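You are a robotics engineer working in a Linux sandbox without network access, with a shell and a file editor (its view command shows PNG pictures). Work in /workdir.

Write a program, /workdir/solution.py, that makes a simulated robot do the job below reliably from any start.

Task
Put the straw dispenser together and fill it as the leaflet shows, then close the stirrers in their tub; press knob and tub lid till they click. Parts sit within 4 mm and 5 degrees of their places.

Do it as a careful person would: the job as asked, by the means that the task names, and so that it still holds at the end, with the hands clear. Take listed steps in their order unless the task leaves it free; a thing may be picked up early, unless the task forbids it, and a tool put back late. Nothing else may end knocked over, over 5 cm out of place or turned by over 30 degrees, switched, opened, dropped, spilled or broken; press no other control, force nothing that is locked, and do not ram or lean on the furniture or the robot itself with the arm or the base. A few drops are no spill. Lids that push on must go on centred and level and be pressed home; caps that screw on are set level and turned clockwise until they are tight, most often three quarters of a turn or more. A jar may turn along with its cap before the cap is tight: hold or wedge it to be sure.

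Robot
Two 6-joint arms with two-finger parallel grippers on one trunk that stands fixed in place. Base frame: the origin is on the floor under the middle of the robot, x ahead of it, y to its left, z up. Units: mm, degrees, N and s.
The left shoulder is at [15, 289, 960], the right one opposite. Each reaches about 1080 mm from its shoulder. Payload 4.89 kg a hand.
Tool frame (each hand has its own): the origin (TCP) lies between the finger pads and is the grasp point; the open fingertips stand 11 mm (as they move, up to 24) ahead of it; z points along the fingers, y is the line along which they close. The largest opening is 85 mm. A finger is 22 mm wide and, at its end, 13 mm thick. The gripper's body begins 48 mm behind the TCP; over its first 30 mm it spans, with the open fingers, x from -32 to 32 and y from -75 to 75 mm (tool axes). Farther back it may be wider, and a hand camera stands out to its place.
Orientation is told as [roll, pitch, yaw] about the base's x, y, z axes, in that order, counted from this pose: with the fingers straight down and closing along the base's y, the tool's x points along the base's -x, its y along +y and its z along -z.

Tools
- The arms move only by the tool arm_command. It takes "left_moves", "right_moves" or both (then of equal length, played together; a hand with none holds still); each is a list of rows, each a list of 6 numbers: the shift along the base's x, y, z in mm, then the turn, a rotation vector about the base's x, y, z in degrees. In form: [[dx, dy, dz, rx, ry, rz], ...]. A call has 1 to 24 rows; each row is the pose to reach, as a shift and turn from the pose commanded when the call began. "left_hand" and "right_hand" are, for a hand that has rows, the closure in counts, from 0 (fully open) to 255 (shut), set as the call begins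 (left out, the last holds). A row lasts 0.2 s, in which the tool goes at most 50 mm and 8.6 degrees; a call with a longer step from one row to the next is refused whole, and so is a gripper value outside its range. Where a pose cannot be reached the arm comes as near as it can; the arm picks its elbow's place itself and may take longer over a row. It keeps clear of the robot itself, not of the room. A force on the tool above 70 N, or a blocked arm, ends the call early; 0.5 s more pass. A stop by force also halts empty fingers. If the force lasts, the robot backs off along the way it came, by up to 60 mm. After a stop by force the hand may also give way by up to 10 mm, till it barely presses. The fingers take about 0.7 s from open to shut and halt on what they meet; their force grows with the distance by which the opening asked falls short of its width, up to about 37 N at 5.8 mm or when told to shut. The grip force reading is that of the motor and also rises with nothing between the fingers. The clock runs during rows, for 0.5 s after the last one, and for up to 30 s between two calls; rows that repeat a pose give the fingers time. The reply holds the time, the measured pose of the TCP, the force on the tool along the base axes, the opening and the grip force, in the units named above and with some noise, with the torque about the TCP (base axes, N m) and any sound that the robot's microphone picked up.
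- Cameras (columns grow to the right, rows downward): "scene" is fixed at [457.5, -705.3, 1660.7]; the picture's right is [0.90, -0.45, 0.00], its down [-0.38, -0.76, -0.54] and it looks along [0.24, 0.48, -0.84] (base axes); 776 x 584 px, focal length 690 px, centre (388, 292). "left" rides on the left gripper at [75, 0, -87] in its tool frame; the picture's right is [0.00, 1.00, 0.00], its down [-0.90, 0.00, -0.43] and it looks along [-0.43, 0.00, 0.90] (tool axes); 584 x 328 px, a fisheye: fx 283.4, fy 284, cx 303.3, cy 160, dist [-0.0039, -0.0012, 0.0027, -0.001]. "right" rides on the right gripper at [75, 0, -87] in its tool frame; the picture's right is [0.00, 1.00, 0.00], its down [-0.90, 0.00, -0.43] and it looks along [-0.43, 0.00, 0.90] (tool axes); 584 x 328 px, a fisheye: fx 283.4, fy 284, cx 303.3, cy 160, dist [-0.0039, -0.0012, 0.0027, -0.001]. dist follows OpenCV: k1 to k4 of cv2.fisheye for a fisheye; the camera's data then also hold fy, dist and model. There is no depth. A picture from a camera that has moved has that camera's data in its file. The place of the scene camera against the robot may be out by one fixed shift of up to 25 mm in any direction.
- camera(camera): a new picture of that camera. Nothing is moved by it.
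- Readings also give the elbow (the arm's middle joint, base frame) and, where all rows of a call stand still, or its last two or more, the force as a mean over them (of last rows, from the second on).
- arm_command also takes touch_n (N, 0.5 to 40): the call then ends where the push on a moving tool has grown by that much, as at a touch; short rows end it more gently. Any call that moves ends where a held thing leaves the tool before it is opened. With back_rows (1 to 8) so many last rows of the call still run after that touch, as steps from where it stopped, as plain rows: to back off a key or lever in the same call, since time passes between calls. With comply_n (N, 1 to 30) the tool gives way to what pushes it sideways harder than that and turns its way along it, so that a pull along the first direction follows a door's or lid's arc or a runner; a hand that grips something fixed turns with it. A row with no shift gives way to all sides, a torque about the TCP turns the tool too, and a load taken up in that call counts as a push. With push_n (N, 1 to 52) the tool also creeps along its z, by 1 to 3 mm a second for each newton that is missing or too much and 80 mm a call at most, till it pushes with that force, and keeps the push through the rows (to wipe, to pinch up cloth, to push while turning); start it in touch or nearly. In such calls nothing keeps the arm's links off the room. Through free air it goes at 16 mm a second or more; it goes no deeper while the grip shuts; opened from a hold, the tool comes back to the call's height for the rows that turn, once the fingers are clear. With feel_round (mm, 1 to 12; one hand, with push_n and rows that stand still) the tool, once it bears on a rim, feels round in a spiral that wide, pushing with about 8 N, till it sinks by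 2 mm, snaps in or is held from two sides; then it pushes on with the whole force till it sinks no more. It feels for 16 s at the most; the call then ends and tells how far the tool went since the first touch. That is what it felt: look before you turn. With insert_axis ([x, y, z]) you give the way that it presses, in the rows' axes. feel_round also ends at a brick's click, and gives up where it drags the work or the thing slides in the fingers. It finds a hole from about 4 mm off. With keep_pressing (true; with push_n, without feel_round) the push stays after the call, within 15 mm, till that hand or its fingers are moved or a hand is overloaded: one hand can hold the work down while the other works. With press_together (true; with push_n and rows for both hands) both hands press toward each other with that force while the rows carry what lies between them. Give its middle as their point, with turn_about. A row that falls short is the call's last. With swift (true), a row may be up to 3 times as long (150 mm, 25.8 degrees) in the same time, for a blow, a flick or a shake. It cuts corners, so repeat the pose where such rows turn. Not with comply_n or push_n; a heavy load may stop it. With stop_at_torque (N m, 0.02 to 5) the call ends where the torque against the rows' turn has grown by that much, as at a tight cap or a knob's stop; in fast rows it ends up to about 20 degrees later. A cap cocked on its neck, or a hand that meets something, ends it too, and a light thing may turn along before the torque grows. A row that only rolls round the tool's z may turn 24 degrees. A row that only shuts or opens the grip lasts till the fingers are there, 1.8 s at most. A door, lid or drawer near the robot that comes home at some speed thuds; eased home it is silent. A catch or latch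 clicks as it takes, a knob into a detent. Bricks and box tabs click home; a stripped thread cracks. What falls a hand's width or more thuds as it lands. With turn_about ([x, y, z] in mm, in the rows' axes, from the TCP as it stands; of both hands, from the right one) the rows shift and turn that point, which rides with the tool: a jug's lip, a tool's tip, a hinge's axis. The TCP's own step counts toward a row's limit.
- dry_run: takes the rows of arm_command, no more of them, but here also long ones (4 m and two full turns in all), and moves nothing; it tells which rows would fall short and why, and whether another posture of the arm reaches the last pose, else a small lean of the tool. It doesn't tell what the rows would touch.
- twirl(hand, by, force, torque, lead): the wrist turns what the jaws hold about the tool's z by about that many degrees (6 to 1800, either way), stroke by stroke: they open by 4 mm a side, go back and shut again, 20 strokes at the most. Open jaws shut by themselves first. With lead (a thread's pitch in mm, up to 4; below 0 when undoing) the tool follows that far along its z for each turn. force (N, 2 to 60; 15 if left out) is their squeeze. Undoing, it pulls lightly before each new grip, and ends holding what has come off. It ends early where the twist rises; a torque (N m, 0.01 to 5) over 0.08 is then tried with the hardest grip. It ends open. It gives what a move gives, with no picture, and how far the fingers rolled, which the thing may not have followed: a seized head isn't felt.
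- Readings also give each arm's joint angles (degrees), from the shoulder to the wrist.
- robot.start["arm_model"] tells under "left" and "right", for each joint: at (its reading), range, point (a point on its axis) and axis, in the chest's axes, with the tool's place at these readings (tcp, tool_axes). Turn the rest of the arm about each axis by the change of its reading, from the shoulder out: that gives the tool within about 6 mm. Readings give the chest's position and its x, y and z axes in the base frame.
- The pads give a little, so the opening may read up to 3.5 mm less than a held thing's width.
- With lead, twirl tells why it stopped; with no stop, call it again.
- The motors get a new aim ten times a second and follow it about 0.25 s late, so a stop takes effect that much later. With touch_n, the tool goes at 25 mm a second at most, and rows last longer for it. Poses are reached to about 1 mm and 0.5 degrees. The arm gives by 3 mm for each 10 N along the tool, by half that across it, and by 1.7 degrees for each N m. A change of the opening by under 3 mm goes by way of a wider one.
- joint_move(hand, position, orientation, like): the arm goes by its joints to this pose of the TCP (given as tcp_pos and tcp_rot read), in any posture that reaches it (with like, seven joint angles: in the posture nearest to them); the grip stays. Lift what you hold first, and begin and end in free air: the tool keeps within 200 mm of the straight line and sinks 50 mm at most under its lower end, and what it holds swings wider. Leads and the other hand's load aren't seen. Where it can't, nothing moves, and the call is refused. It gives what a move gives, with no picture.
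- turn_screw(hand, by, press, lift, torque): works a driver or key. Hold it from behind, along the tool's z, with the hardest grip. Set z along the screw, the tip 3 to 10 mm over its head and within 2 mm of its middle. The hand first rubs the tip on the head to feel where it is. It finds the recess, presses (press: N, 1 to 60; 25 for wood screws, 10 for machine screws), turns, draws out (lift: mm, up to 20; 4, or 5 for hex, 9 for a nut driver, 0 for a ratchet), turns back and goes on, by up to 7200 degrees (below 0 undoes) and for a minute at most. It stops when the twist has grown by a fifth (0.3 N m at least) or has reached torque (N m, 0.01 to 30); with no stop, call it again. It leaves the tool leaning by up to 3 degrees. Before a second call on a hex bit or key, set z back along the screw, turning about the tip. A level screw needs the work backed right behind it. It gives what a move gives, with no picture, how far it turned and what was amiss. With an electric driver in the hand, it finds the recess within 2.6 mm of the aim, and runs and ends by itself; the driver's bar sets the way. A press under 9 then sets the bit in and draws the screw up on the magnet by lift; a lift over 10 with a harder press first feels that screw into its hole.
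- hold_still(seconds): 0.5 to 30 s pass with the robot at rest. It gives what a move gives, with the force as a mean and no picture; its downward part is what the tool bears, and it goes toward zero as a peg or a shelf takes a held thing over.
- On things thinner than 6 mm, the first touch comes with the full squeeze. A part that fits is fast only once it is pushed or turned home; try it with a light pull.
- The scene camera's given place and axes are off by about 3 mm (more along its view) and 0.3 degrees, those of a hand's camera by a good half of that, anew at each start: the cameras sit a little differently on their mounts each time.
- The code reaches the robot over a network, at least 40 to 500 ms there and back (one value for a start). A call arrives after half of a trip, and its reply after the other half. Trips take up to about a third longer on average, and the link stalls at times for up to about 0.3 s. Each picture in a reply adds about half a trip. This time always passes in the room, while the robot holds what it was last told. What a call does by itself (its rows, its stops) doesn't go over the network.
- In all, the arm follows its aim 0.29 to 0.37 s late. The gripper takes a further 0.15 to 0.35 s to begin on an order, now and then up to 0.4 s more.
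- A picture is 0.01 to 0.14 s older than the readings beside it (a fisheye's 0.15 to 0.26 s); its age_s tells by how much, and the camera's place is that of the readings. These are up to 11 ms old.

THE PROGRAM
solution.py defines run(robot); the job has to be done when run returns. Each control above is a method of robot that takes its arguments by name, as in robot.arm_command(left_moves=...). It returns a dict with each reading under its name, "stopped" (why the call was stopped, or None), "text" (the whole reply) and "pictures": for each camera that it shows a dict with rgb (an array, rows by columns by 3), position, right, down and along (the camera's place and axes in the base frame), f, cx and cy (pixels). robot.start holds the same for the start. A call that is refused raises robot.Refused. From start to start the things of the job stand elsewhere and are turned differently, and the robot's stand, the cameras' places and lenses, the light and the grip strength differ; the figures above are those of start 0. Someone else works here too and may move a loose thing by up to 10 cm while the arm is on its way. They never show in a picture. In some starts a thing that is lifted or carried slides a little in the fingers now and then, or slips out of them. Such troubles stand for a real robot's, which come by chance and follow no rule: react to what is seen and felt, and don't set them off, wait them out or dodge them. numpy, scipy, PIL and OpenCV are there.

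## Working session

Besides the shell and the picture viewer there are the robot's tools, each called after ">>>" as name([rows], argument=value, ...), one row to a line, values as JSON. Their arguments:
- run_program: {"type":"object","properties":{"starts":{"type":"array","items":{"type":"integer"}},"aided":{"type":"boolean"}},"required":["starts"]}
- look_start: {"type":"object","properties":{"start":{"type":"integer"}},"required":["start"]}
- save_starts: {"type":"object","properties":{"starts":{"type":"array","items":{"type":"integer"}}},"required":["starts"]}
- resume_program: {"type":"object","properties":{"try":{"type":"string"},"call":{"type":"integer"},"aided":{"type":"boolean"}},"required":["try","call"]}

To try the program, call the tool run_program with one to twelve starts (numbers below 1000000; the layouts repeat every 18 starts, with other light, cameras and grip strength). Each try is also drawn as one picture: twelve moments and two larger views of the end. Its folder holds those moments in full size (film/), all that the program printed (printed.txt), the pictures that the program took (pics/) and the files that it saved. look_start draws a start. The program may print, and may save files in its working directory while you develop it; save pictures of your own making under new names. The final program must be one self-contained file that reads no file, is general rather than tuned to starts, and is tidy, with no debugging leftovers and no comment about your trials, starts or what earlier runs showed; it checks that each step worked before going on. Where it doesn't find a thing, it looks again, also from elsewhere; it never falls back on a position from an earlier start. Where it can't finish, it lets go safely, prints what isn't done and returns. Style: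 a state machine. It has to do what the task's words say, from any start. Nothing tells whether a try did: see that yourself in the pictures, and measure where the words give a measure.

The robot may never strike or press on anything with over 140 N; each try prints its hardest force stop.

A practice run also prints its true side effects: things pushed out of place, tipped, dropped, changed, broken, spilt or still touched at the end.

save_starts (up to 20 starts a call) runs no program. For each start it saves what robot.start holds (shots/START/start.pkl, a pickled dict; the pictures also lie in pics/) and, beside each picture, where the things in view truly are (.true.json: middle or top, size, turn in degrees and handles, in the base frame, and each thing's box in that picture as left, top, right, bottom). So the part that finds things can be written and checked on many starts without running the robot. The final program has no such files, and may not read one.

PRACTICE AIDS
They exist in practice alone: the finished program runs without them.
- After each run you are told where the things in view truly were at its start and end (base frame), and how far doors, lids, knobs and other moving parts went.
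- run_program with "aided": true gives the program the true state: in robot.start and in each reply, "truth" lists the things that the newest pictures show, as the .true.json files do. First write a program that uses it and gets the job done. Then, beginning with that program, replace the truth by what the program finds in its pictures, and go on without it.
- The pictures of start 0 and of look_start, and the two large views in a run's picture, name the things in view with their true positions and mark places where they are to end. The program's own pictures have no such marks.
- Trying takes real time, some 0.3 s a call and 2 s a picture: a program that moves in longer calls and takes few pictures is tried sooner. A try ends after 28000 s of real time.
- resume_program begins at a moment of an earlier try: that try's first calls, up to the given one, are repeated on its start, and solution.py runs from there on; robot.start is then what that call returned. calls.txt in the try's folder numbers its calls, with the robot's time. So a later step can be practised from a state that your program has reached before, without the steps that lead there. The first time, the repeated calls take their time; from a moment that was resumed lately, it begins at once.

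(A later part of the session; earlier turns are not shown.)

```bash
cd /workdir; wc -l src/*.py; cat src/10_geom.py src/20_shapes.py
```

```text
   88 src/10_geom.py
  317 src/20_shapes.py
  307 src/30_vision.py
  158 src/40_arm.py
  179 src/50_cell.py
  187 src/60_parts.py
  415 src/70_job.py
 1651 total
import collections
import copy
import functools
import itertools
import re

import cv2
import numpy as np
from scipy import fft
from scipy.spatial.transform import Rotation

TABLE = 740.0
BOARD = 748.0
X, Y, Z = np.eye(3)


class Trouble(Exception):
    """A step did not go as it should; the state machine decides what follows."""


# ---------------------------------------------------------------- poses (4 x 4, mm and degrees)

def shift(x=0.0, y=0.0, z=0.0):
    T = np.eye(4)
    T[:3, 3] = x, y, z
    return T


def turn(x=0.0, y=0.0, z=0.0):
    T = np.eye(4)
    T[:3, :3] = cv2.Rodrigues(np.radians([float(x), float(y), float(z)]))[0]
    return T


def twist(six):
    return shift(*six[:3]) @ turn(*six[3:])


def inv(T):
    U = np.eye(4)
    U[:3, :3] = T[:3, :3].T
    U[:3, 3] = -T[:3, :3].T @ T[:3, 3]
    return U


def place(T, points):
    return points @ T[:3, :3].T + T[:3, 3]


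def norm(v):
    return np.linalg.norm(v, axis=-1)


def unit(v):
    v = np.asarray(v, float)
    return v / (norm(v)[..., None] + 1e-12)


def step_between(A, B):
    """Shift and rotation vector, in base axes, that take pose A to pose B."""
    rotation = Rotation.from_matrix(B[:3, :3] @ A[:3, :3].T).as_rotvec(degrees=True)
    return np.r_[B[:3, 3] - A[:3, 3], rotation]


def stepped(T, step):
    U = turn(*step[3:]) @ T
    U[:3, 3] = T[:3, 3] + step[:3]
    return U


def apart(A, B):
    step = step_between(A, B)
    return norm(step[:3]), norm(step[3:])


def heading(T):
    return np.degrees(np.arctan2(T[1, 0], T[0, 0]))


def lean(T):
    return np.degrees(np.arccos(np.clip(T[2, 2], -1, 1)))


def raised(T, height):
    return shift(z=height) @ T


DOWN = turn(y=180)


# ---------------------------------------------------------------- what the things look like
# An outline is a table with a row for each edge point: its place, the edge's direction,
# a point on the inner side, and the colour step expected inwards (zero: any step will do).

ANY = (0.0, 0.0, 0.0)
DARK = (-0.15, -0.65, -0.2)
LIGHT = (0.4, 0.3, 0.3)
RED = (1.0, -0.5, -0.5)
YELLOW = (0.0, 1.0, -1.0)
TEAL = (-1.0, 0.3, 0.3)


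def edge_rows(points, directions, inside, colour):
    rows = np.empty((len(points), 12))
    rows[:, :3], rows[:, 3:6], rows[:, 6:9], rows[:, 9:] = points, directions, inside, colour
    return rows


def line(a, b, colour=ANY, inwards=(0, 0, 0), pitch=5.0):
    a, b = np.array(a, float), np.array(b, float)
    count = max(2, int(norm(b - a) / pitch))
    points = a + (b - a) * ((np.arange(count) + 1) / (count + 1))[:, None]
    return edge_rows(points, unit(b - a), points + inwards, colour)


def circle(centre, radius, axis=Z, colour=ANY, pitch=3.0):
    u = unit(np.cross(axis, Y))
    v = np.cross(axis, u)
    angle = np.linspace(0, 2 * np.pi, max(12, int(2 * np.pi * radius / pitch)), endpoint=False)[:, None]
    points = centre + radius * (np.cos(angle) * u + np.sin(angle) * v)
    return edge_rows(points, np.cos(angle) * v - np.sin(angle) * u, centre, colour)


def barrel(a, b, radius, eye, colour=ANY, radius_b=None, pitch=4.0, ends=(True, True)):
    """Silhouette of a cylinder or cone from a to b."""
    a, b = np.array(a, float), np.array(b, float)
    radius_b = radius_b or radius
    axis = unit(b - a)
    slope = (radius_b - radius) / norm(b - a)
    along = (eye - a) @ axis
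    across = eye - a - along * axis
    edges = [np.empty((0, 12))]
    cos = (radius + slope * along) / (norm(across) + 1e-6)
    if abs(cos) < 1:
        for side in (1, -1):
            out = cos * unit(across) + side * np.sqrt(1 - cos * cos) * np.cross(axis, unit(across))
            edges.append(line(a + radius * out, b + radius_b * out, colour, -out, pitch))
    for centre, r, sign, wanted in ((a, radius, -1, ends[0]), (b, radius_b, 1, ends[1])):
        if wanted:
            rim = circle(centre, r, axis, colour, min(pitch, 3.0))
            wall_seen = np.sum((unit(rim[:, :3] - centre) - slope * axis) * (eye - rim[:, :3]), 1) > 0
            rim[:, 6:9] = (a + b) / 2
            edges.append(rim[wall_seen != (sign * (eye - centre) @ axis > 0)])
    return np.vstack(edges)


def block(low, high, eye, colour=ANY, pitch=5.0, corner=0.0):
    """Silhouette of a box."""
    bounds = np.array([low, high], float)
    seen = np.array([eye < bounds[0], eye > bounds[1]])
    edges = [np.empty((0, 12))]
    for k, m, n in itertools.product(range(3), range(2), range(2)):
        i, j = (k + 1) % 3, (k + 2) % 3
        if seen[m, i] != seen[n, j] and bounds[1, k] - bounds[0, k] > 2 * corner + 2:
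            ends, inwards = np.empty((2, 3)), np.zeros(3)
            ends[:, k], ends[:, i], ends[:, j] = bounds[:, k] + [corner, -corner], bounds[m, i], bounds[n, j]
            inwards[i], inwards[j] = 1 - 2 * m, 1 - 2 * n
            edges.append(line(*ends, colour, inwards, pitch))
    return np.vstack(edges)


def case_outline(eye):
    """Origin: on the table under the middle of the roller; x to the knob, y to the back."""
    edges = [line([-208, y, 6], [121, y, 6], pitch=7) for y in (-63.3, 61.9)]
    edges += [line([x, -63, 6], [x, 62, 6]) for x in (-208.8, 121.3)]
    edges += [line([-112, y, 124.5], [112, y, 124.5], pitch=7) for y in (52.7, 54.9)]
    edges += [circle([-173, 13, 37], r, pitch=5) for r in (24.1, 26.1)]
    edges.append(line([-112, 52.7, 77.8], [112, 52.7, 77.8], DARK, -Y - Z))
    if eye[1] > 16 - 0.55 * (eye[2] - 57):
        edges.append(line([-112, 16, 57], [112, 16, 57], DARK, Y))
    for side in (1, -1):
        mirror = np.array([side, 1, 1])
        pieces = [([112, 16, 57], [112, 52.7, 77.8], DARK, -side * X), ([118, 54.9, 6], [118, 54.9, 124.5])]
        for x in (112, 118):
            pieces += [([x, 8.5, 124.5], [x, 53, 124.5]), ([x, -26, 124.5], [x, -8.5, 124.5]),
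                       ([x, -27.8, 6], [x, -27.8, 123]), ([x, -4.45, 41], [x, -4.45, 117]),
                       ([x, 4.45, 41], [x, 4.45, 117])]
        pieces += [([112, y, 124.5], [118, y, 124.5], ANY, (0, 0, 0), 1.5) for y in (-8.5, 8.5)]
        for y, out in ((-23.4, -1), (-11.8, 1)):
            x = 112 if (eye[1] - y) * out > 0 else 108
            pieces.append(([x, y, 38], [x, y, 117], DARK, -out * Y))
        edges += [line(mirror * a, mirror * b, *rest) for a, b, *rest in pieces]
    return np.vstack(edges)


def case_solids():
    solids = [((-208.8, -63.3, 0), (121.3, 61.9, 8)), ((-118, 52.7, 0), (118, 54.9, 124.5))]
    for x, channel in ((-118, -112), (112, 108)):
        solids += [((x, -27.8, 0), (x + 6, -4.5, 124)), ((x, 4.5, 0), (x + 6, 54.9, 124.5)),
                   ((x, -5, 0), (x + 6, 5, 40.4)), ((channel, -23.4, 36), (channel + 4, -11.8, 118))]
    ramp = shift(0, 16, 57) @ turn(x=29.5)
    return solids + [((-112, 0, -6), (112, 42, 0), ramp), ((-191, -5, 0), (-155, 31, 37))]


def trough_outline(eye):
    edges = [block((-103.1, -28.4, 0.5), (103.1, 28.4, 16.7), eye, DARK, pitch=3, corner=7.5)]
    for side in (1, -1) if norm(eye) < 220 else ():
        if eye[1] * side < 10:
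            edges.append(line([-96, 26.5 * side, 16.7], [96, 26.5 * side, 16.7], DARK, -side * Y, 3))
    return np.vstack(edges)


def roller_outline(eye):
    return np.vstack([barrel(-107.3 * X, 107.3 * X, 14.6, eye, DARK, pitch=5),
                      barrel(113 * X, 121 * X, 3.9, eye, ANY, pitch=3, ends=(False, False)),
                      barrel(-121 * X, -113 * X, 3.9, eye, ANY, pitch=3, ends=(False, False))])


def long_axle_outline(eye):
    """Only a view from abeam tells it from the edge of the board."""
    rows = barrel(120 * X, 131 * X, 3.9, eye, LIGHT, pitch=1, ends=(False, False))
    return rows if abs(eye[0]) < 140 else rows[:0]


def knob_outline(eye):
    """The bore opens towards -x."""
    edges = [barrel(-6.6 * X, 7.4 * X, 15, eye, RED, pitch=2)]
    for x in (-6.6, 7.4):
        rim = circle(x * X, 15, X, RED, 2)
        rim[:, 6:9] = rim[:, :3] * [0, 1, 1]
        faces = np.sum(rim[:, 6:9] * (eye - rim[:, :3]), 1) > 0
        edges = [edges[0][np.abs(edges[0][:, 0] - x) > 0.01]] + edges[1:] + [rim[faces]]
    if unit(eye + 11.6 * X)[0] < -0.3:
        edges.append(circle(-11.6 * X, 4.6, X, DARK, 1.5))
    dark = barrel(-11.6 * X, 11 * X, 15, eye, DARK, pitch=2.5)
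    return np.vstack(edges + [dark[np.abs(dark[:, 0] - 0.4) > 8]])


def window_outline(eye):
    """Only the dark bar at its top shows well; its short ends get as much say as they need."""
    coarse, fine = (block((-99.7, -2.9, 72), (99.7, 2.9, 83), eye, DARK, pitch) for pitch in (3, 1))
    return np.vstack([coarse[coarse[:, 3] > 0.5], fine[fine[:, 3] < 0.5]])


def straw_outline(eye):
    return barrel(-98.5 * X, 98.5 * X, 5, eye, YELLOW)


def cover_outline(eye):
    edges = [barrel(35 * Z, 46 * Z, 11.8, eye, DARK, pitch=1.5)]
    across = np.linspace(-0.9, 0.9, 19)
    for side in (1, -1):
        low = 0 if eye[1] * side > 46 else 11.5
        edges.append(line([-121, 46 * side, low], [121, 46 * side, low]))
        arch = np.c_[np.full(19, 121.5 * side), 46 * across, 25 - 13.5 * across ** 2]
        edges.append(edge_rows(arch, unit(np.c_[0 * across, np.full(19, 46), -27 * across]), 0, ANY))
        if eye[0] * side > 122:
            edges.append(line([121.5 * side, -46, 0], [121.5 * side, 46, 0]))
    return np.vstack(edges)


def tub_outline(eye):
    return np.vstack([barrel(0 * Z, 114 * Z, 20.7, eye, radius_b=25.2, ends=(False, False)),
                      circle(118 * Z, 25.8, pitch=2), circle(0.5 * Z, 20.7, pitch=4)])


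def bundle_outline(eye):
    abeam = abs(unit(eye - 57 * Z)[2]) < 0.45
    rows = barrel((0 if abeam else 18) * Z, 114 * Z, 11.8, eye, RED, pitch=2.5, ends=(abeam, True))
    return rows[(rows[:, 2] < 40) | (rows[:, 2] > 74)]


def lid_outline(eye):
    return circle(12 * Z, 29.2, Z, LIGHT)


def board_outline(eye):
    return block((-159.5, -134.5, 0.5), (159.5, 134.5, 7.5), eye, TEAL, pitch=8, corner=6)


def leaflet_outline(eye):
    """Origin: the middle of its foot; x away from the robot."""
    top = np.array([138.0, 0, 263])
    edges = [line(-210 * Y + Z, 210 * Y + Z), line(top - 210 * Y, top + 210 * Y)]
    return np.vstack(edges + [line(y * Y, top + y * Y) for y in (-210, 210)])


def box(low, high, frame=np.eye(4)):
    """A solid: the pose of its middle and its half sizes."""
    low, high = np.array(low, float), np.array(high, float)
    return frame @ shift(*(low + high) / 2), (high - low) / 2


def round_solids(radius, low, high, frame=np.eye(4)):
    half = 0.92 * radius, 0.39 * radius
    return [((-half[0], -half[1], low), (half[0], half[1], high), frame @ turn(z=angle)) for angle in (0, 45, 90, 135)]


def tube_solids(radius, low, high):
    return [((radius - 3, -0.4 * radius, low), (radius, 0.4 * radius, high), turn(z=angle)) for angle in range(0, 360, 45)]


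def wire(solids, pitch):
    """Points along the edges of solids."""
    points = []
    for frame, half in solids:
        for k, a, b in itertools.product(range(3), (-1, 1), (-1, 1)):
            run = np.linspace(-1, 1, int(2 * half[k] / pitch) + 2)
            points.append(place(frame, np.roll(np.c_[run, a + 0 * run, b + 0 * run], k, 1) * half))
    return np.unique(np.vstack(points).round(1), axis=0)


def moved(T, solids):
    return [(T @ frame, half) for frame, half in solids]


def gap(these, those, enough=30.0):
    """A lower bound on the distance between two sets of solids, by separating axes."""
    (A, a), (B, b) = ([np.array(column) for column in zip(*solids)] for solids in (these, those))
    offset = B[None, :, :3, 3] - A[:, None, :3, 3]
    A, B = A[:, :3, :3].transpose(0, 2, 1), B[:, :3, :3].transpose(0, 2, 1)
    extent = (np.abs(A) * a[..., None]).sum(1)[:, None] + (np.abs(B) * b[..., None]).sum(1)
    i, j = np.nonzero((np.abs(offset) - extent).max(-1) < enough)
    axes = np.concatenate([A[i], B[j], unit(np.cross(A[i, :, None], B[j, None]).reshape(-1, 9, 3))], 1)
    spans = np.concatenate([A[i] * a[i, :, None], B[j] * b[j, :, None]], 1)
    distance = np.abs(axes @ offset[i, j, :, None])[..., 0] - np.abs(axes @ spans.transpose(0, 2, 1)).sum(-1)
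    return distance.max(1).min(initial=enough)


class Shape:
    """levels: heights at which its origin may rest. play: how far a first sighting may be off in each freedom.
    period: the turn about z after which it is the same (0: round). two_ended: it looks much the same turned about.
    telltale: a piece of its outline that only one of its ends has. slim: it looks much the same shifted along itself.
    fallen: attitude, level and play once toppled. reversible: either end may then be taken for its top."""

    def __init__(self, outline, solids, levels, play, period=360, two_ended=False, telltale=None, slim=False,
                 hides_itself=False, fallen=None, reversible=False):
        self.outline, self.solids = outline, [box(*solid) for solid in solids]
        self.levels, self.play, self.fallen, self.reversible = levels, np.array(play, float), fallen, reversible
        self.period, self.two_ended, self.telltale, self.slim = period, two_ended, telltale, slim
        self.lookalikes = [turn(z=180)] * two_ended + [shift(x) for x in (-15, -7, 7, 15)] * slim
        self.hiders = self.solids if hides_itself else []
        self.corners = wire(self.solids, 500)
        self.middle = (self.corners.min(0) + self.corners.max(0)) / 2
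        self.radius = norm(self.corners[:, :2]).max()

    def toppled(self, T):
        return self.fallen is not None and lean(T) > 45

    def play_at(self, T):
        return np.array(self.fallen[2], float) if self.toppled(T) else self.play

    def twins(self, T):
        """The poses in which it takes up the same room and serves as well."""
        if self.toppled(T) and self.period:
            return [T @ turn(x=angle) for angle in range(0, 360, 30)]
        ways = [T, T @ shift(*2 * self.middle) @ turn(y=180)] if self.toppled(T) and self.reversible else [T]
        return [U @ turn(z=angle) for U in ways for angle in range(0, 360, self.period or 30)]


def gap_between(A, B, shape):
    """How far apart two poses of a shape are at its rim, leaving out turns that do not show."""
    period = 180 if shape.two_ended else shape.period or 1e-6
    turned = abs((heading(A) - heading(B) + period / 2) % period - period / 2)
    return norm((A - B)[:2, 3]) + np.radians(turned) * shape.radius


LYING = turn(y=90)
FLAT = (4, 4, 0, 0, 0, 2)
PLANK = (-160, -135, 0), (160, 135, 8)
SHAPES = {
    "case": Shape(case_outline, case_solids(), [TABLE], FLAT, hides_itself=True),
    "trough": Shape(trough_outline, [((-104, -29, 0), (104, 29, 2)), ((-104, -29, 0), (104, -26, 17)),
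                                     ((-104, 26, 0), (104, 29, 17)), ((-104, -29, 0), (-101, 29, 17)),
                                     ((101, -29, 0), (104, 29, 17))], [TABLE + 5], (4, 4, 3, 4, 4, 3), 180, slim=True),
    "roller": Shape(roller_outline, round_solids(15, -108, 108, LYING) + [((-122, -3, -3), (134, 3, 3))],
                    [BOARD + 19, BOARD + 11], (4, 4, 2, 0, 1, 3), two_ended=True, telltale=long_axle_outline),
    "knob": Shape(knob_outline, round_solids(15, -12, 12, LYING), [BOARD + 16.5, TABLE + 15], (4, 4, 1, 0, 1, 10),
                  two_ended=True, fallen=(turn(y=-90), TABLE + 16, (3, 4, 4, 0, 1, 1))),
    "window": Shape(window_outline, [((-111, -1.5, 0), (111, 1.5, 83)), ((-100, -3, 72), (100, 3, 83))],
                    [BOARD + 1], (4, 4, 1.5, 0.3, 0.3, 3), 180, slim=True),
    "straw": Shape(straw_outline, round_solids(5, -98.5, 98.5, LYING), [BOARD + 19, BOARD + 1], (4, 4, 3, 0, 1, 3), 180,
                   slim=True),
    "cover": Shape(cover_outline, [((-121.5, -46, 0), (121.5, 46, 13)), ((-121.5, -36, 0), (121.5, 36, 19)),
                                   ((-121.5, -22, 0), (121.5, 22, 24.5))] + round_solids(12, 35, 46),
                   [TABLE + 6], (4, 4, 3, 4, 4, 4), 180),
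    "tub": Shape(tub_outline, round_solids(23, 0, 60) + tube_solids(25, 60, 118), [BOARD], (4, 4, 2, 0.5, 0.5, 0), 0,
                 fallen=(turn(y=87.5), TABLE + 25, (3, 4, 4, 4, 2, 0))),
    "bundle": Shape(bundle_outline, round_solids(12, 0, 114), [BOARD + 1], (4, 4, 1.5, 0.5, 0.5, 0), 0,
                    fallen=(LYING, TABLE + 16, (3, 4, 4, 4, 2, 0)), reversible=True),
    "lid": Shape(lid_outline, round_solids(29.5, 0, 12), [TABLE + 6], (4, 4, 3, 8, 8, 0), 0),
    "board 1": Shape(board_outline, [PLANK] + [((-98, y, 0), (76, y + 17, 28)) for y in (-80, 63)], [TABLE], FLAT, 180),
    "board 2": Shape(board_outline, [PLANK] + [((6, y, 0), (24, y + 18, 32)) for y in (-87, 69)]
                     + round_solids(20, 0, 32, shift(-95)), [TABLE], FLAT, 180),
    "leaflet": Shape(leaflet_outline, [((0, -212, 0), (60, 212, 299), turn(y=27.7))], [TABLE], FLAT),
}


def fingertip(opening):
    """How far the fingertips stand ahead of the TCP."""
    return np.sqrt(57.2 ** 2 - (opening / 2 - 5.5) ** 2) - 32.7


@functools.lru_cache(None)
def hand_solids(opening):
    """The gripper in its tool frame."""
    pad, tip = opening / 2, fingertip(opening)
    link = np.degrees(np.arcsin((pad - 5.5) / 57.2))
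    finger = [((-11, pad, tip - 38), (11, pad + 6.5, tip)), ((-11, pad + 6, tip - 40), (11, pad + 13, tip - 6)),
              ((-13, pad + 2, tip - 57), (13, pad + 31, tip - 41)), ((-13, 59, -93), (13, 76, -35)),
              ((-19, -7, -6), (19, 7, 58), shift(0, 13, -81) @ turn(x=-link))]
    solids = [box(*b) for b in finger]
    body = [((-16, -22, -100), (16, 22, -49)), ((-20, -60, -100), (20, 60, -75)), ((-55, -18, -122), (-30, 18, -83)),
            ((-14, -17, -27), (14, 17, -1), shift(75, 0, -87) @ turn(y=-25.5))]
    return solids + moved(turn(z=180), solids) + [box(*b) for b in body + round_solids(38, -145, -99)]
```

```bash
cd /workdir; cat src/30_vision.py
```

```text
# ---------------------------------------------------------------- seeing

def sample(image, uv):
    uv = (uv - 0.5).astype(np.float32)
    return cv2.remap(image, uv[..., 0], uv[..., 1], cv2.INTER_LINEAR, borderMode=cv2.BORDER_REPLICATE)


def hidden(points, eye, solids):
    """Which points have one of the solids between them and the eye."""
    if not solids:
        return np.zeros(len(points), bool)
    frames, halves = (np.array(column) for column in zip(*solids))
    start = frames[:, :3, :3].transpose(0, 2, 1) @ (np.c_[points.T, eye] - frames[:, :3, 3:])
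    start, ray, halves = start[..., :-1], start[..., -1:] - start[..., :-1] + 1e-9, halves[..., None] - 0.6
    enter, leave = (-halves - start) / ray, (halves - start) / ray
    near, far = np.minimum(enter, leave).max(1), np.maximum(enter, leave).min(1)
    return np.any((far > np.maximum(near, 0)) & (near < 1), 0)


class Lens:
    """What is learnt about a hand camera: the colour of white and the error of its mount."""

    def __init__(self):
        self.white = None
        self.mount = np.zeros(6)
        self.certainty = np.diag(1 / np.array([2, 2, 3.5, 0.25, 0.25, 0.25]) ** 2)


class View:
    """A hand camera's picture, with the parts that the gripper hides masked."""

    def __init__(self, picture, lens, tool, opening, others=()):
        self.lens, self.tool, self.others = lens, tool, list(others)
        self.given = shift(*picture["position"])
        self.given[:3, :3] = np.c_[picture["right"], picture["down"], picture["along"]]
        self.focal = np.array([picture["f"], picture.get("fy", picture["f"])])
        self.centre = np.array([picture["cx"], picture["cy"]])
        self.dist = np.r_[np.asarray(picture["dist"])[::-1], 1]
        rgb = picture["rgb"].astype(np.float32)
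        self.free = self.unmasked(rgb.shape[:2], opening)
        if lens.white is None:
            pixels = rgb[self.free > 0]
            low, high = np.percentile(pixels.sum(1), [72, 92])
            lens.white = np.median(pixels[(pixels.sum(1) >= low) & (pixels.sum(1) <= high)], 0)
        self.image = cv2.GaussianBlur(rgb / lens.white, (0, 0), 0.6)

    @property
    def frame(self):
        return self.given @ twist(self.lens.mount)

    def project(self, points):
        local = place(inv(self.frame), points)
        radius = np.hypot(local[..., 0], local[..., 1]) + 1e-9
        angle = np.minimum(np.arctan2(radius, local[..., 2]), 1.5)
        return self.centre + self.focal * local[..., :2] * (angle * np.polyval(self.dist, angle ** 2) / radius)[..., None]

    def unmasked(self, size, opening):
        rows, columns = np.mgrid[:size[0], :size[1]]
        free = (norm((np.dstack([columns, rows]) - self.centre) / self.focal) < 0.97).astype(np.uint8)
        for solid in hand_solids(opening)[:11]:
            uv = self.project(place(self.tool, wire([solid], 12)))
            cv2.fillConvexPoly(free, cv2.convexHull(uv.astype(np.int32)), 0)
        return cv2.erode(free, np.ones((11, 11), np.uint8), borderValue=0).astype(np.float32)

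    def displaced(self, T):
        """The same camera, moved by T."""
        view = copy.copy(self)
        view.given, view.tool = T @ self.given, T @ self.tool
        return view

    def edges(self, shape, T, blockers=(), outline=None):
        """The outline of a shape at pose T as far as this view can show it, in base coordinates."""
        eye = self.frame[:3, 3]
        rows = (outline or shape.outline)(place(inv(T), eye))
        if not len(rows):
            return rows
        rows = np.c_[place(T, rows[:, :3]), rows[:, 3:6] @ T[:3, :3].T, place(T, rows[:, 6:9]), rows[:, 9:]]
        solids = list(blockers) + self.others + moved(T, shape.hiders)
        clear = sample(self.free, self.project(rows[None, :, :3]))[0] > 0.9
        end_on = norm(np.cross(rows[:, 3:6], unit(rows[:, :3] - eye))) < 0.25
        return rows[clear & ~end_on & ~hidden(rows[:, :3], eye, solids)]

    def normals(self, rows):
        """Picture points of edge rows with their tangents and inward normals."""
        uv = self.project(rows[..., :3])
        tangent = unit(self.project(rows[..., :3] + 0.1 * rows[..., 3:6]) - uv)
        normal = tangent[..., ::-1] * [-1, 1]
        inwards = np.sum((self.project(rows[..., :3] + 0.1 * unit(rows[..., 6:9] - rows[..., :3])) - uv) * normal, -1)
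        return uv, tangent, normal * np.where(inwards < 0, -1, 1)[..., None]

    def leverage(self, rows, frame):
        """By how many pixels each edge point moves along its normal for the six freedoms of a frame."""
        uv, _, normal = self.normals(rows)
        slope = np.stack([np.sum((self.project(rows[:, :3] + 0.1 * e) - uv) * normal, 1) for e in np.eye(3)], 1) * 10
        torque = np.radians(np.cross(rows[:, :3] - frame[:3, 3], slope))
        return np.c_[slope @ frame[:3, :3], torque @ frame[:3, :3]]


def response(step, colour):
    """How well steps in the picture agree with the expected colour steps."""
    return np.where(np.any(colour != 0, -1), np.sum(step * colour, -1), norm(step) / np.sqrt(3))


def tinted(pixels, colour):
    """How far (0 to 1) pixels have the colour that is expected on the inner side of their edge."""
    excess = np.where(colour.max(-1) < 0, 0.62 - pixels.max(-1), np.sum((pixels - 0.5) * colour, -1))
    return np.where(colour.any(-1), np.clip(excess / 0.14, 0, 1), 1)


def match_edges(view, rows, reach):
    """For each edge point the offset, in pixels along its normal, of the likeliest step, and its strength."""
    uv, tangent, normal = view.normals(rows)
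    offsets = np.arange(-reach - 1, reach + 1.01, 0.25)
    across = uv[:, None] + offsets[:, None] * normal[:, None]
    profile = np.mean([sample(view.image, across + k * tangent[:, None]) for k in (-1.5, 0, 1.5)], 0)
    slope = response(profile[:, 4:] - profile[:, :-4], rows[:, None, 9:]) / (0.3 + 0.7 * profile.mean((1, 2))[:, None])
    offsets = offsets[3:-3]
    before, here, after = slope[:, :-2], slope[:, 1:-1], slope[:, 2:]
    peak = (here >= after) & (here > before) & (here > 0.012)
    merit = np.where(peak, np.sqrt(np.abs(here)) * np.exp(-(offsets / reach) ** 2), 0)
    best = np.arange(len(rows)), merit.argmax(1)
    offset = offsets[best[1]] + 0.125 * (before - after)[best] / np.minimum((before - 2 * here + after)[best], -1e-9)
    return uv, normal, np.where(peak[best], offset, reach), np.where(peak[best], here[best], 0)


class Fit:
    """A pose, and the share of the outline that the pictures bear out."""

    def __init__(self, pose, agreeing, count):
        self.pose, self.share, self.merit = pose, agreeing / (count + 3), agreeing - 0.4 * count


CLOSE = (5, 3.5, 2.5, 2, 1.5, 1.5)
ROUGH = (8, 5, 3.5, 2.5, 2, 2)
PATIENT = (8, 8, 5, 5, 3.5, 3.5, 2.5, 2.5, 2, 2, 1.5, 1.5)


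def refine(shape, guess, views, play, blockers=(), reaches=CLOSE, pivot=np.eye(4), start=None, calibrate=False):
    """Fit a shape's pose to the edges in some views. play: how far each of its six freedoms, taken about the
    pivot, may be off. With calibrate, the mounts of the cameras are fitted along with it."""
    lenses = list({id(view.lens): view.lens for view in views}.values()) if calibrate else []
    mounts = [lens.mount.copy() for lens in lenses]
    prior = np.zeros((6 + 6 * len(lenses),) * 2)
    prior[:6, :6] = np.diag(1 / np.maximum(play, 1e-3) ** 2)
    for k, lens in enumerate(lenses, 1):
        prior[6 * k:6 * k + 6, 6 * k:6 * k + 6] = lens.certainty
    T = guess if start is None else start
    for reach in reaches:
        errors = [step_between(np.eye(4), inv(guess @ pivot) @ T @ pivot)] + [a.mount - b for a, b in zip(lenses, mounts)]
        information, pull, agreeing, count = prior.copy(), -prior @ np.concatenate(errors), 0, 0
        for view in views:
            rows = view.edges(shape, T, blockers)
            if not len(rows):
                continue
            uv, normal, offset, strength = match_edges(view, rows, reach)
            jacobian = np.hstack([view.leverage(rows, T @ pivot)]
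                                 + [-view.leverage(rows, view.frame) * (lens is view.lens) for lens in lenses])
            weight = np.minimum(strength / 0.06, 1) / (1 + (offset / (0.3 * reach)) ** 2)
            information += jacobian.T @ (jacobian * weight[:, None])
            pull += jacobian.T @ (offset * weight)
            tint = tinted(sample(view.image, (uv + (offset[:, None] + 2) * normal)[None])[0], rows[:, 9:])
            agreeing += np.sum((np.abs(offset) < 0.7 * reach) * np.minimum(strength / 0.025, 1) * tint)
            count += len(rows)
        change = np.linalg.solve(information, pull)
        T = T @ pivot @ twist(change[:6]) @ inv(pivot)
        for k, lens in enumerate(lenses, 1):
            lens.mount = lens.mount + change[6 * k:6 * k + 6]
    covariance = np.linalg.inv(information)
    for k, lens in enumerate(lenses, 1):
        lens.certainty = np.linalg.inv(covariance[6 * k:6 * k + 6, 6 * k:6 * k + 6])
    return Fit(T, agreeing, count)


def evidence(shape, T, views, blockers):
    """How clearly the views show the piece that tells one end of a shape from the other."""
    total = 0
    for view in views if shape.telltale else ():
        rows = view.edges(shape, T, blockers, shape.telltale)
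        if len(rows):
            _, _, offset, strength = match_edges(view, rows, 2.5)
            total += np.sum(np.minimum(strength, 0.2) * (np.abs(offset) < 1.5))
    return total


def refine_either_way(shape, guess, views, blockers=(), reaches=CLOSE):
    """The best of the fits from a guess and from the poses that look much like it."""
    fits = [refine(shape, guess, views, shape.play_at(guess), blockers, reaches)]
    fits += [refine(shape, fits[0].pose @ T, views, shape.play_at(guess), blockers, reaches) for T in shape.lookalikes]
    return max(fits, key=lambda fit: fit.merit + 100 * evidence(shape, fit.pose, views, blockers))


def scatter(shape, guess, views, play, blockers=(), pivot=np.eye(4)):
    """Try many poses around a guess, closing in on the one whose outline lies best on edges."""
    random = np.random.default_rng(0)
    best, play, frame = np.zeros(6), np.asarray(play, float), guess @ pivot
    for width, blur, tries in ((1.0, 4.0, 1500), (0.35, 2.5, 500), (0.15, 1.5, 400), (0.06, 1.0, 300)):
        trials = best + random.normal(size=(tries, 6)) * play * width
        trials[0] = best
        spin = frame[:3, :3] @ Rotation.from_rotvec(trials[:, 3:], degrees=True).as_matrix()
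        origin, back = place(frame, trials[:, :3])[:, None], inv(frame @ twist(best))
        score = -0.02 * np.sum((trials / np.maximum(play, 1e-3)) ** 2, 1)
        for view in views:
            rows = view.edges(shape, frame @ twist(best) @ inv(pivot), blockers)
            rows = rows[::len(rows) // 90 + 1]
            if not len(rows):
                continue
            local = place(back, rows[:, :3]), rows[:, 3:6] @ back[:3, :3].T, place(back, rows[:, 6:9])
            points, directions, inside = (vectors @ spin.transpose(0, 2, 1) for vectors in local)
            uv, _, normal = view.normals(np.concatenate([points + origin, directions, inside + origin], -1))
            image = cv2.GaussianBlur(view.image, (0, 0), 0.6 * blur)
            inner, outer = sample(image, uv + blur * normal), sample(image, uv - blur * normal)
            contrast = response(inner - outer, rows[:, 9:]) / (0.3 + 0.35 * (inner + outer).mean(-1))
            score += np.mean(np.tanh(contrast / 0.25) * sample(view.free, uv), 1) / len(views)
        best = trials[score.argmax()]
    return frame @ twist(best) @ inv(pivot)


def track(shape, guess, views, play, leeway, blockers=(), pivot=np.eye(4)):
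    """Fit a shape at its expected pose, or within the wider leeway where that agrees clearly better."""
    widely = functools.partial(refine, shape, guess, views, leeway, blockers, pivot=pivot)
    fits = [widely(start=scatter(shape, guess, views, leeway, blockers, pivot)), widely(ROUGH)]
    fits += [widely(start=fits[0].pose @ shift(x)) for x in (-8, -4, 4, 8) if shape.slim]
    far = max(fits, key=lambda fit: fit.share - 0.004 * apart(guess @ pivot, fit.pose @ pivot)[0])
    near = refine(shape, guess, views, play, blockers, pivot=pivot)
    return far if far.share > near.share + 0.06 else near


def search(shape, views, height, region, attitude=np.eye(4), yaws=None, keep=3, cell=2.5):
    """Look for a shape anywhere in a region (x0, x1, y0, y1), its origin at the given height.
    The outline is slid over views from above; returns (score, pose), the best first."""
    eye = place(inv(attitude), 2000 * Z)
    rows = shape.outline(eye)
    rows = rows[~hidden(rows[:, :3], eye, shape.hiders)]
    points, inside = place(attitude, rows[:, :3]), place(attitude, rows[:, 6:9])
    normal = np.cross(rows[:, 3:6] @ attitude[:3, :3].T, Z)
    level = norm(normal) > 0.4
    normal = unit(normal) * np.where(np.sum(normal * (inside - points), 1) < 0, -1, 1)[:, None]
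    points, normal, colours = points[level], normal[level], rows[level, 9:]
    radius = norm(points[:, :2]).max()
    low = np.array(region[::2]) - radius - 4 * cell
    size = [fft.next_fast_len(int(n)) for n in (np.array(region[1::2]) + radius + 4 * cell - low) / cell]
    ground = np.stack(np.meshgrid(*(a + cell * np.arange(n) for a, n in zip(low, size)), indexing="ij"), -1)
    kinds = np.c_[np.round(points[:, 2] / max(12, np.ptp(points[:, 2]) / 8)), colours]
    layers = []
    for kind in np.unique(kinds, axis=0):
        members = (kinds == kind).all(1)
        plane = np.dstack([ground, np.full(size, height + points[members, 2].mean())])
        total, weights = 0, 1e-3
        for view in views:
            uv = view.project(plane)
            flat = cv2.GaussianBlur(sample(view.image, uv), (0, 0), 0.8)
            dx, dy = np.gradient(flat, axis=(0, 1))
            gradient = (dx + 1j * dy) / (0.3 + 0.7 * flat.mean(-1, keepdims=True))
            if kind[1:].any():
                field = gradient @ kind[1:]
                field *= cv2.dilate(tinted(flat, kind[1:]), np.ones((5, 5))) / (np.abs(field) + 0.05)
            else:
                field = np.mean(gradient ** 2, -1)
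                field = field / (np.abs(field) + 0.02 ** 2)
            ray = view.frame[:3, 3] - plane
            weight = sample(view.free, uv) * (np.abs(ray[..., 2]) / norm(ray)) ** 6
            total, weights = total + weight * field, weights + weight
        layers.append((members, 1 if kind[1:].any() else 2, fft.fft2((total / weights).astype(np.complex64))))
    if yaws is None:
        period = 360 if shape.toppled(attitude) else 180 if shape.two_ended else max(shape.period, 1)
        yaws = np.arange(0, period, np.degrees(min(2.2 * cell / radius, 0.2)))
    best, best_yaw = np.full(size, -1.0), np.zeros(size)
    for yaw in yaws:
        spin, spectrum = np.exp(1j * np.radians(yaw)), 0
        for members, power, layer in layers:
            spots = (points[members, 0] + 1j * points[members, 1]) * spin / cell
            kernel = np.zeros(size, np.complex64)
            np.add.at(kernel, (np.round(spots.real).astype(int), np.round(spots.imag).astype(int)),
                      ((normal[members, 0] + 1j * normal[members, 1]) * spin) ** power)
            spectrum = spectrum + layer * fft.fft2(kernel).conj()
        score = fft.ifft2(spectrum).real / len(points)
        best_yaw[score > best] = yaw
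        best = np.maximum(best, score)
    best[((ground < region[::2]) | (ground > region[1::2])).any(-1)] = -1
    found = []
    for _ in range(keep):
        peak = np.unravel_index(best.argmax(), size)
        T = shift(*ground[peak], height) @ turn(z=best_yaw[peak]) @ attitude
        found.append((best[peak], T))
        offset = (ground - ground[peak]) @ turn(z=best_yaw[peak])[:2, :2]
        best[(np.abs(offset) < np.maximum(0.9 * np.abs(points[:, :2]).max(0), 9)).all(-1)] = -1
    return found


def find(shape, views, region, blockers=(), keep=4, yaws=None, hints=(), fallen=False):
    """Fits of a shape at different places in a region that no blocker takes up, the most convincing first."""
    postures = [(np.eye(4), level) for level in shape.levels] + ([shape.fallen[:2]] if fallen and shape.fallen else [])
    guesses, fits = [(0.45, T) for T in hints], []
    for attitude, level in postures:
        guesses += search(shape, views, level, region, attitude, yaws, keep, 2.5 if shape.radius < 150 else 4)
    for score, T in guesses:
        fit = refine_either_way(shape, T, views, blockers, ROUGH)
        if not blockers or gap(moved(fit.pose, shape.solids), blockers) > -6:
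            fits.append((fit.share + 0.7 * score, fit))
    distinct = []
    for _, fit in sorted(fits, key=lambda pair: -pair[0]):
        level_with = (moved(raised(other.pose, fit.pose[2, 3] - other.pose[2, 3]), shape.solids) for other in distinct)
        if all(gap(moved(fit.pose, shape.solids), solids) > 3 for solids in level_with):
            distinct.append(fit)
    return distinct
```

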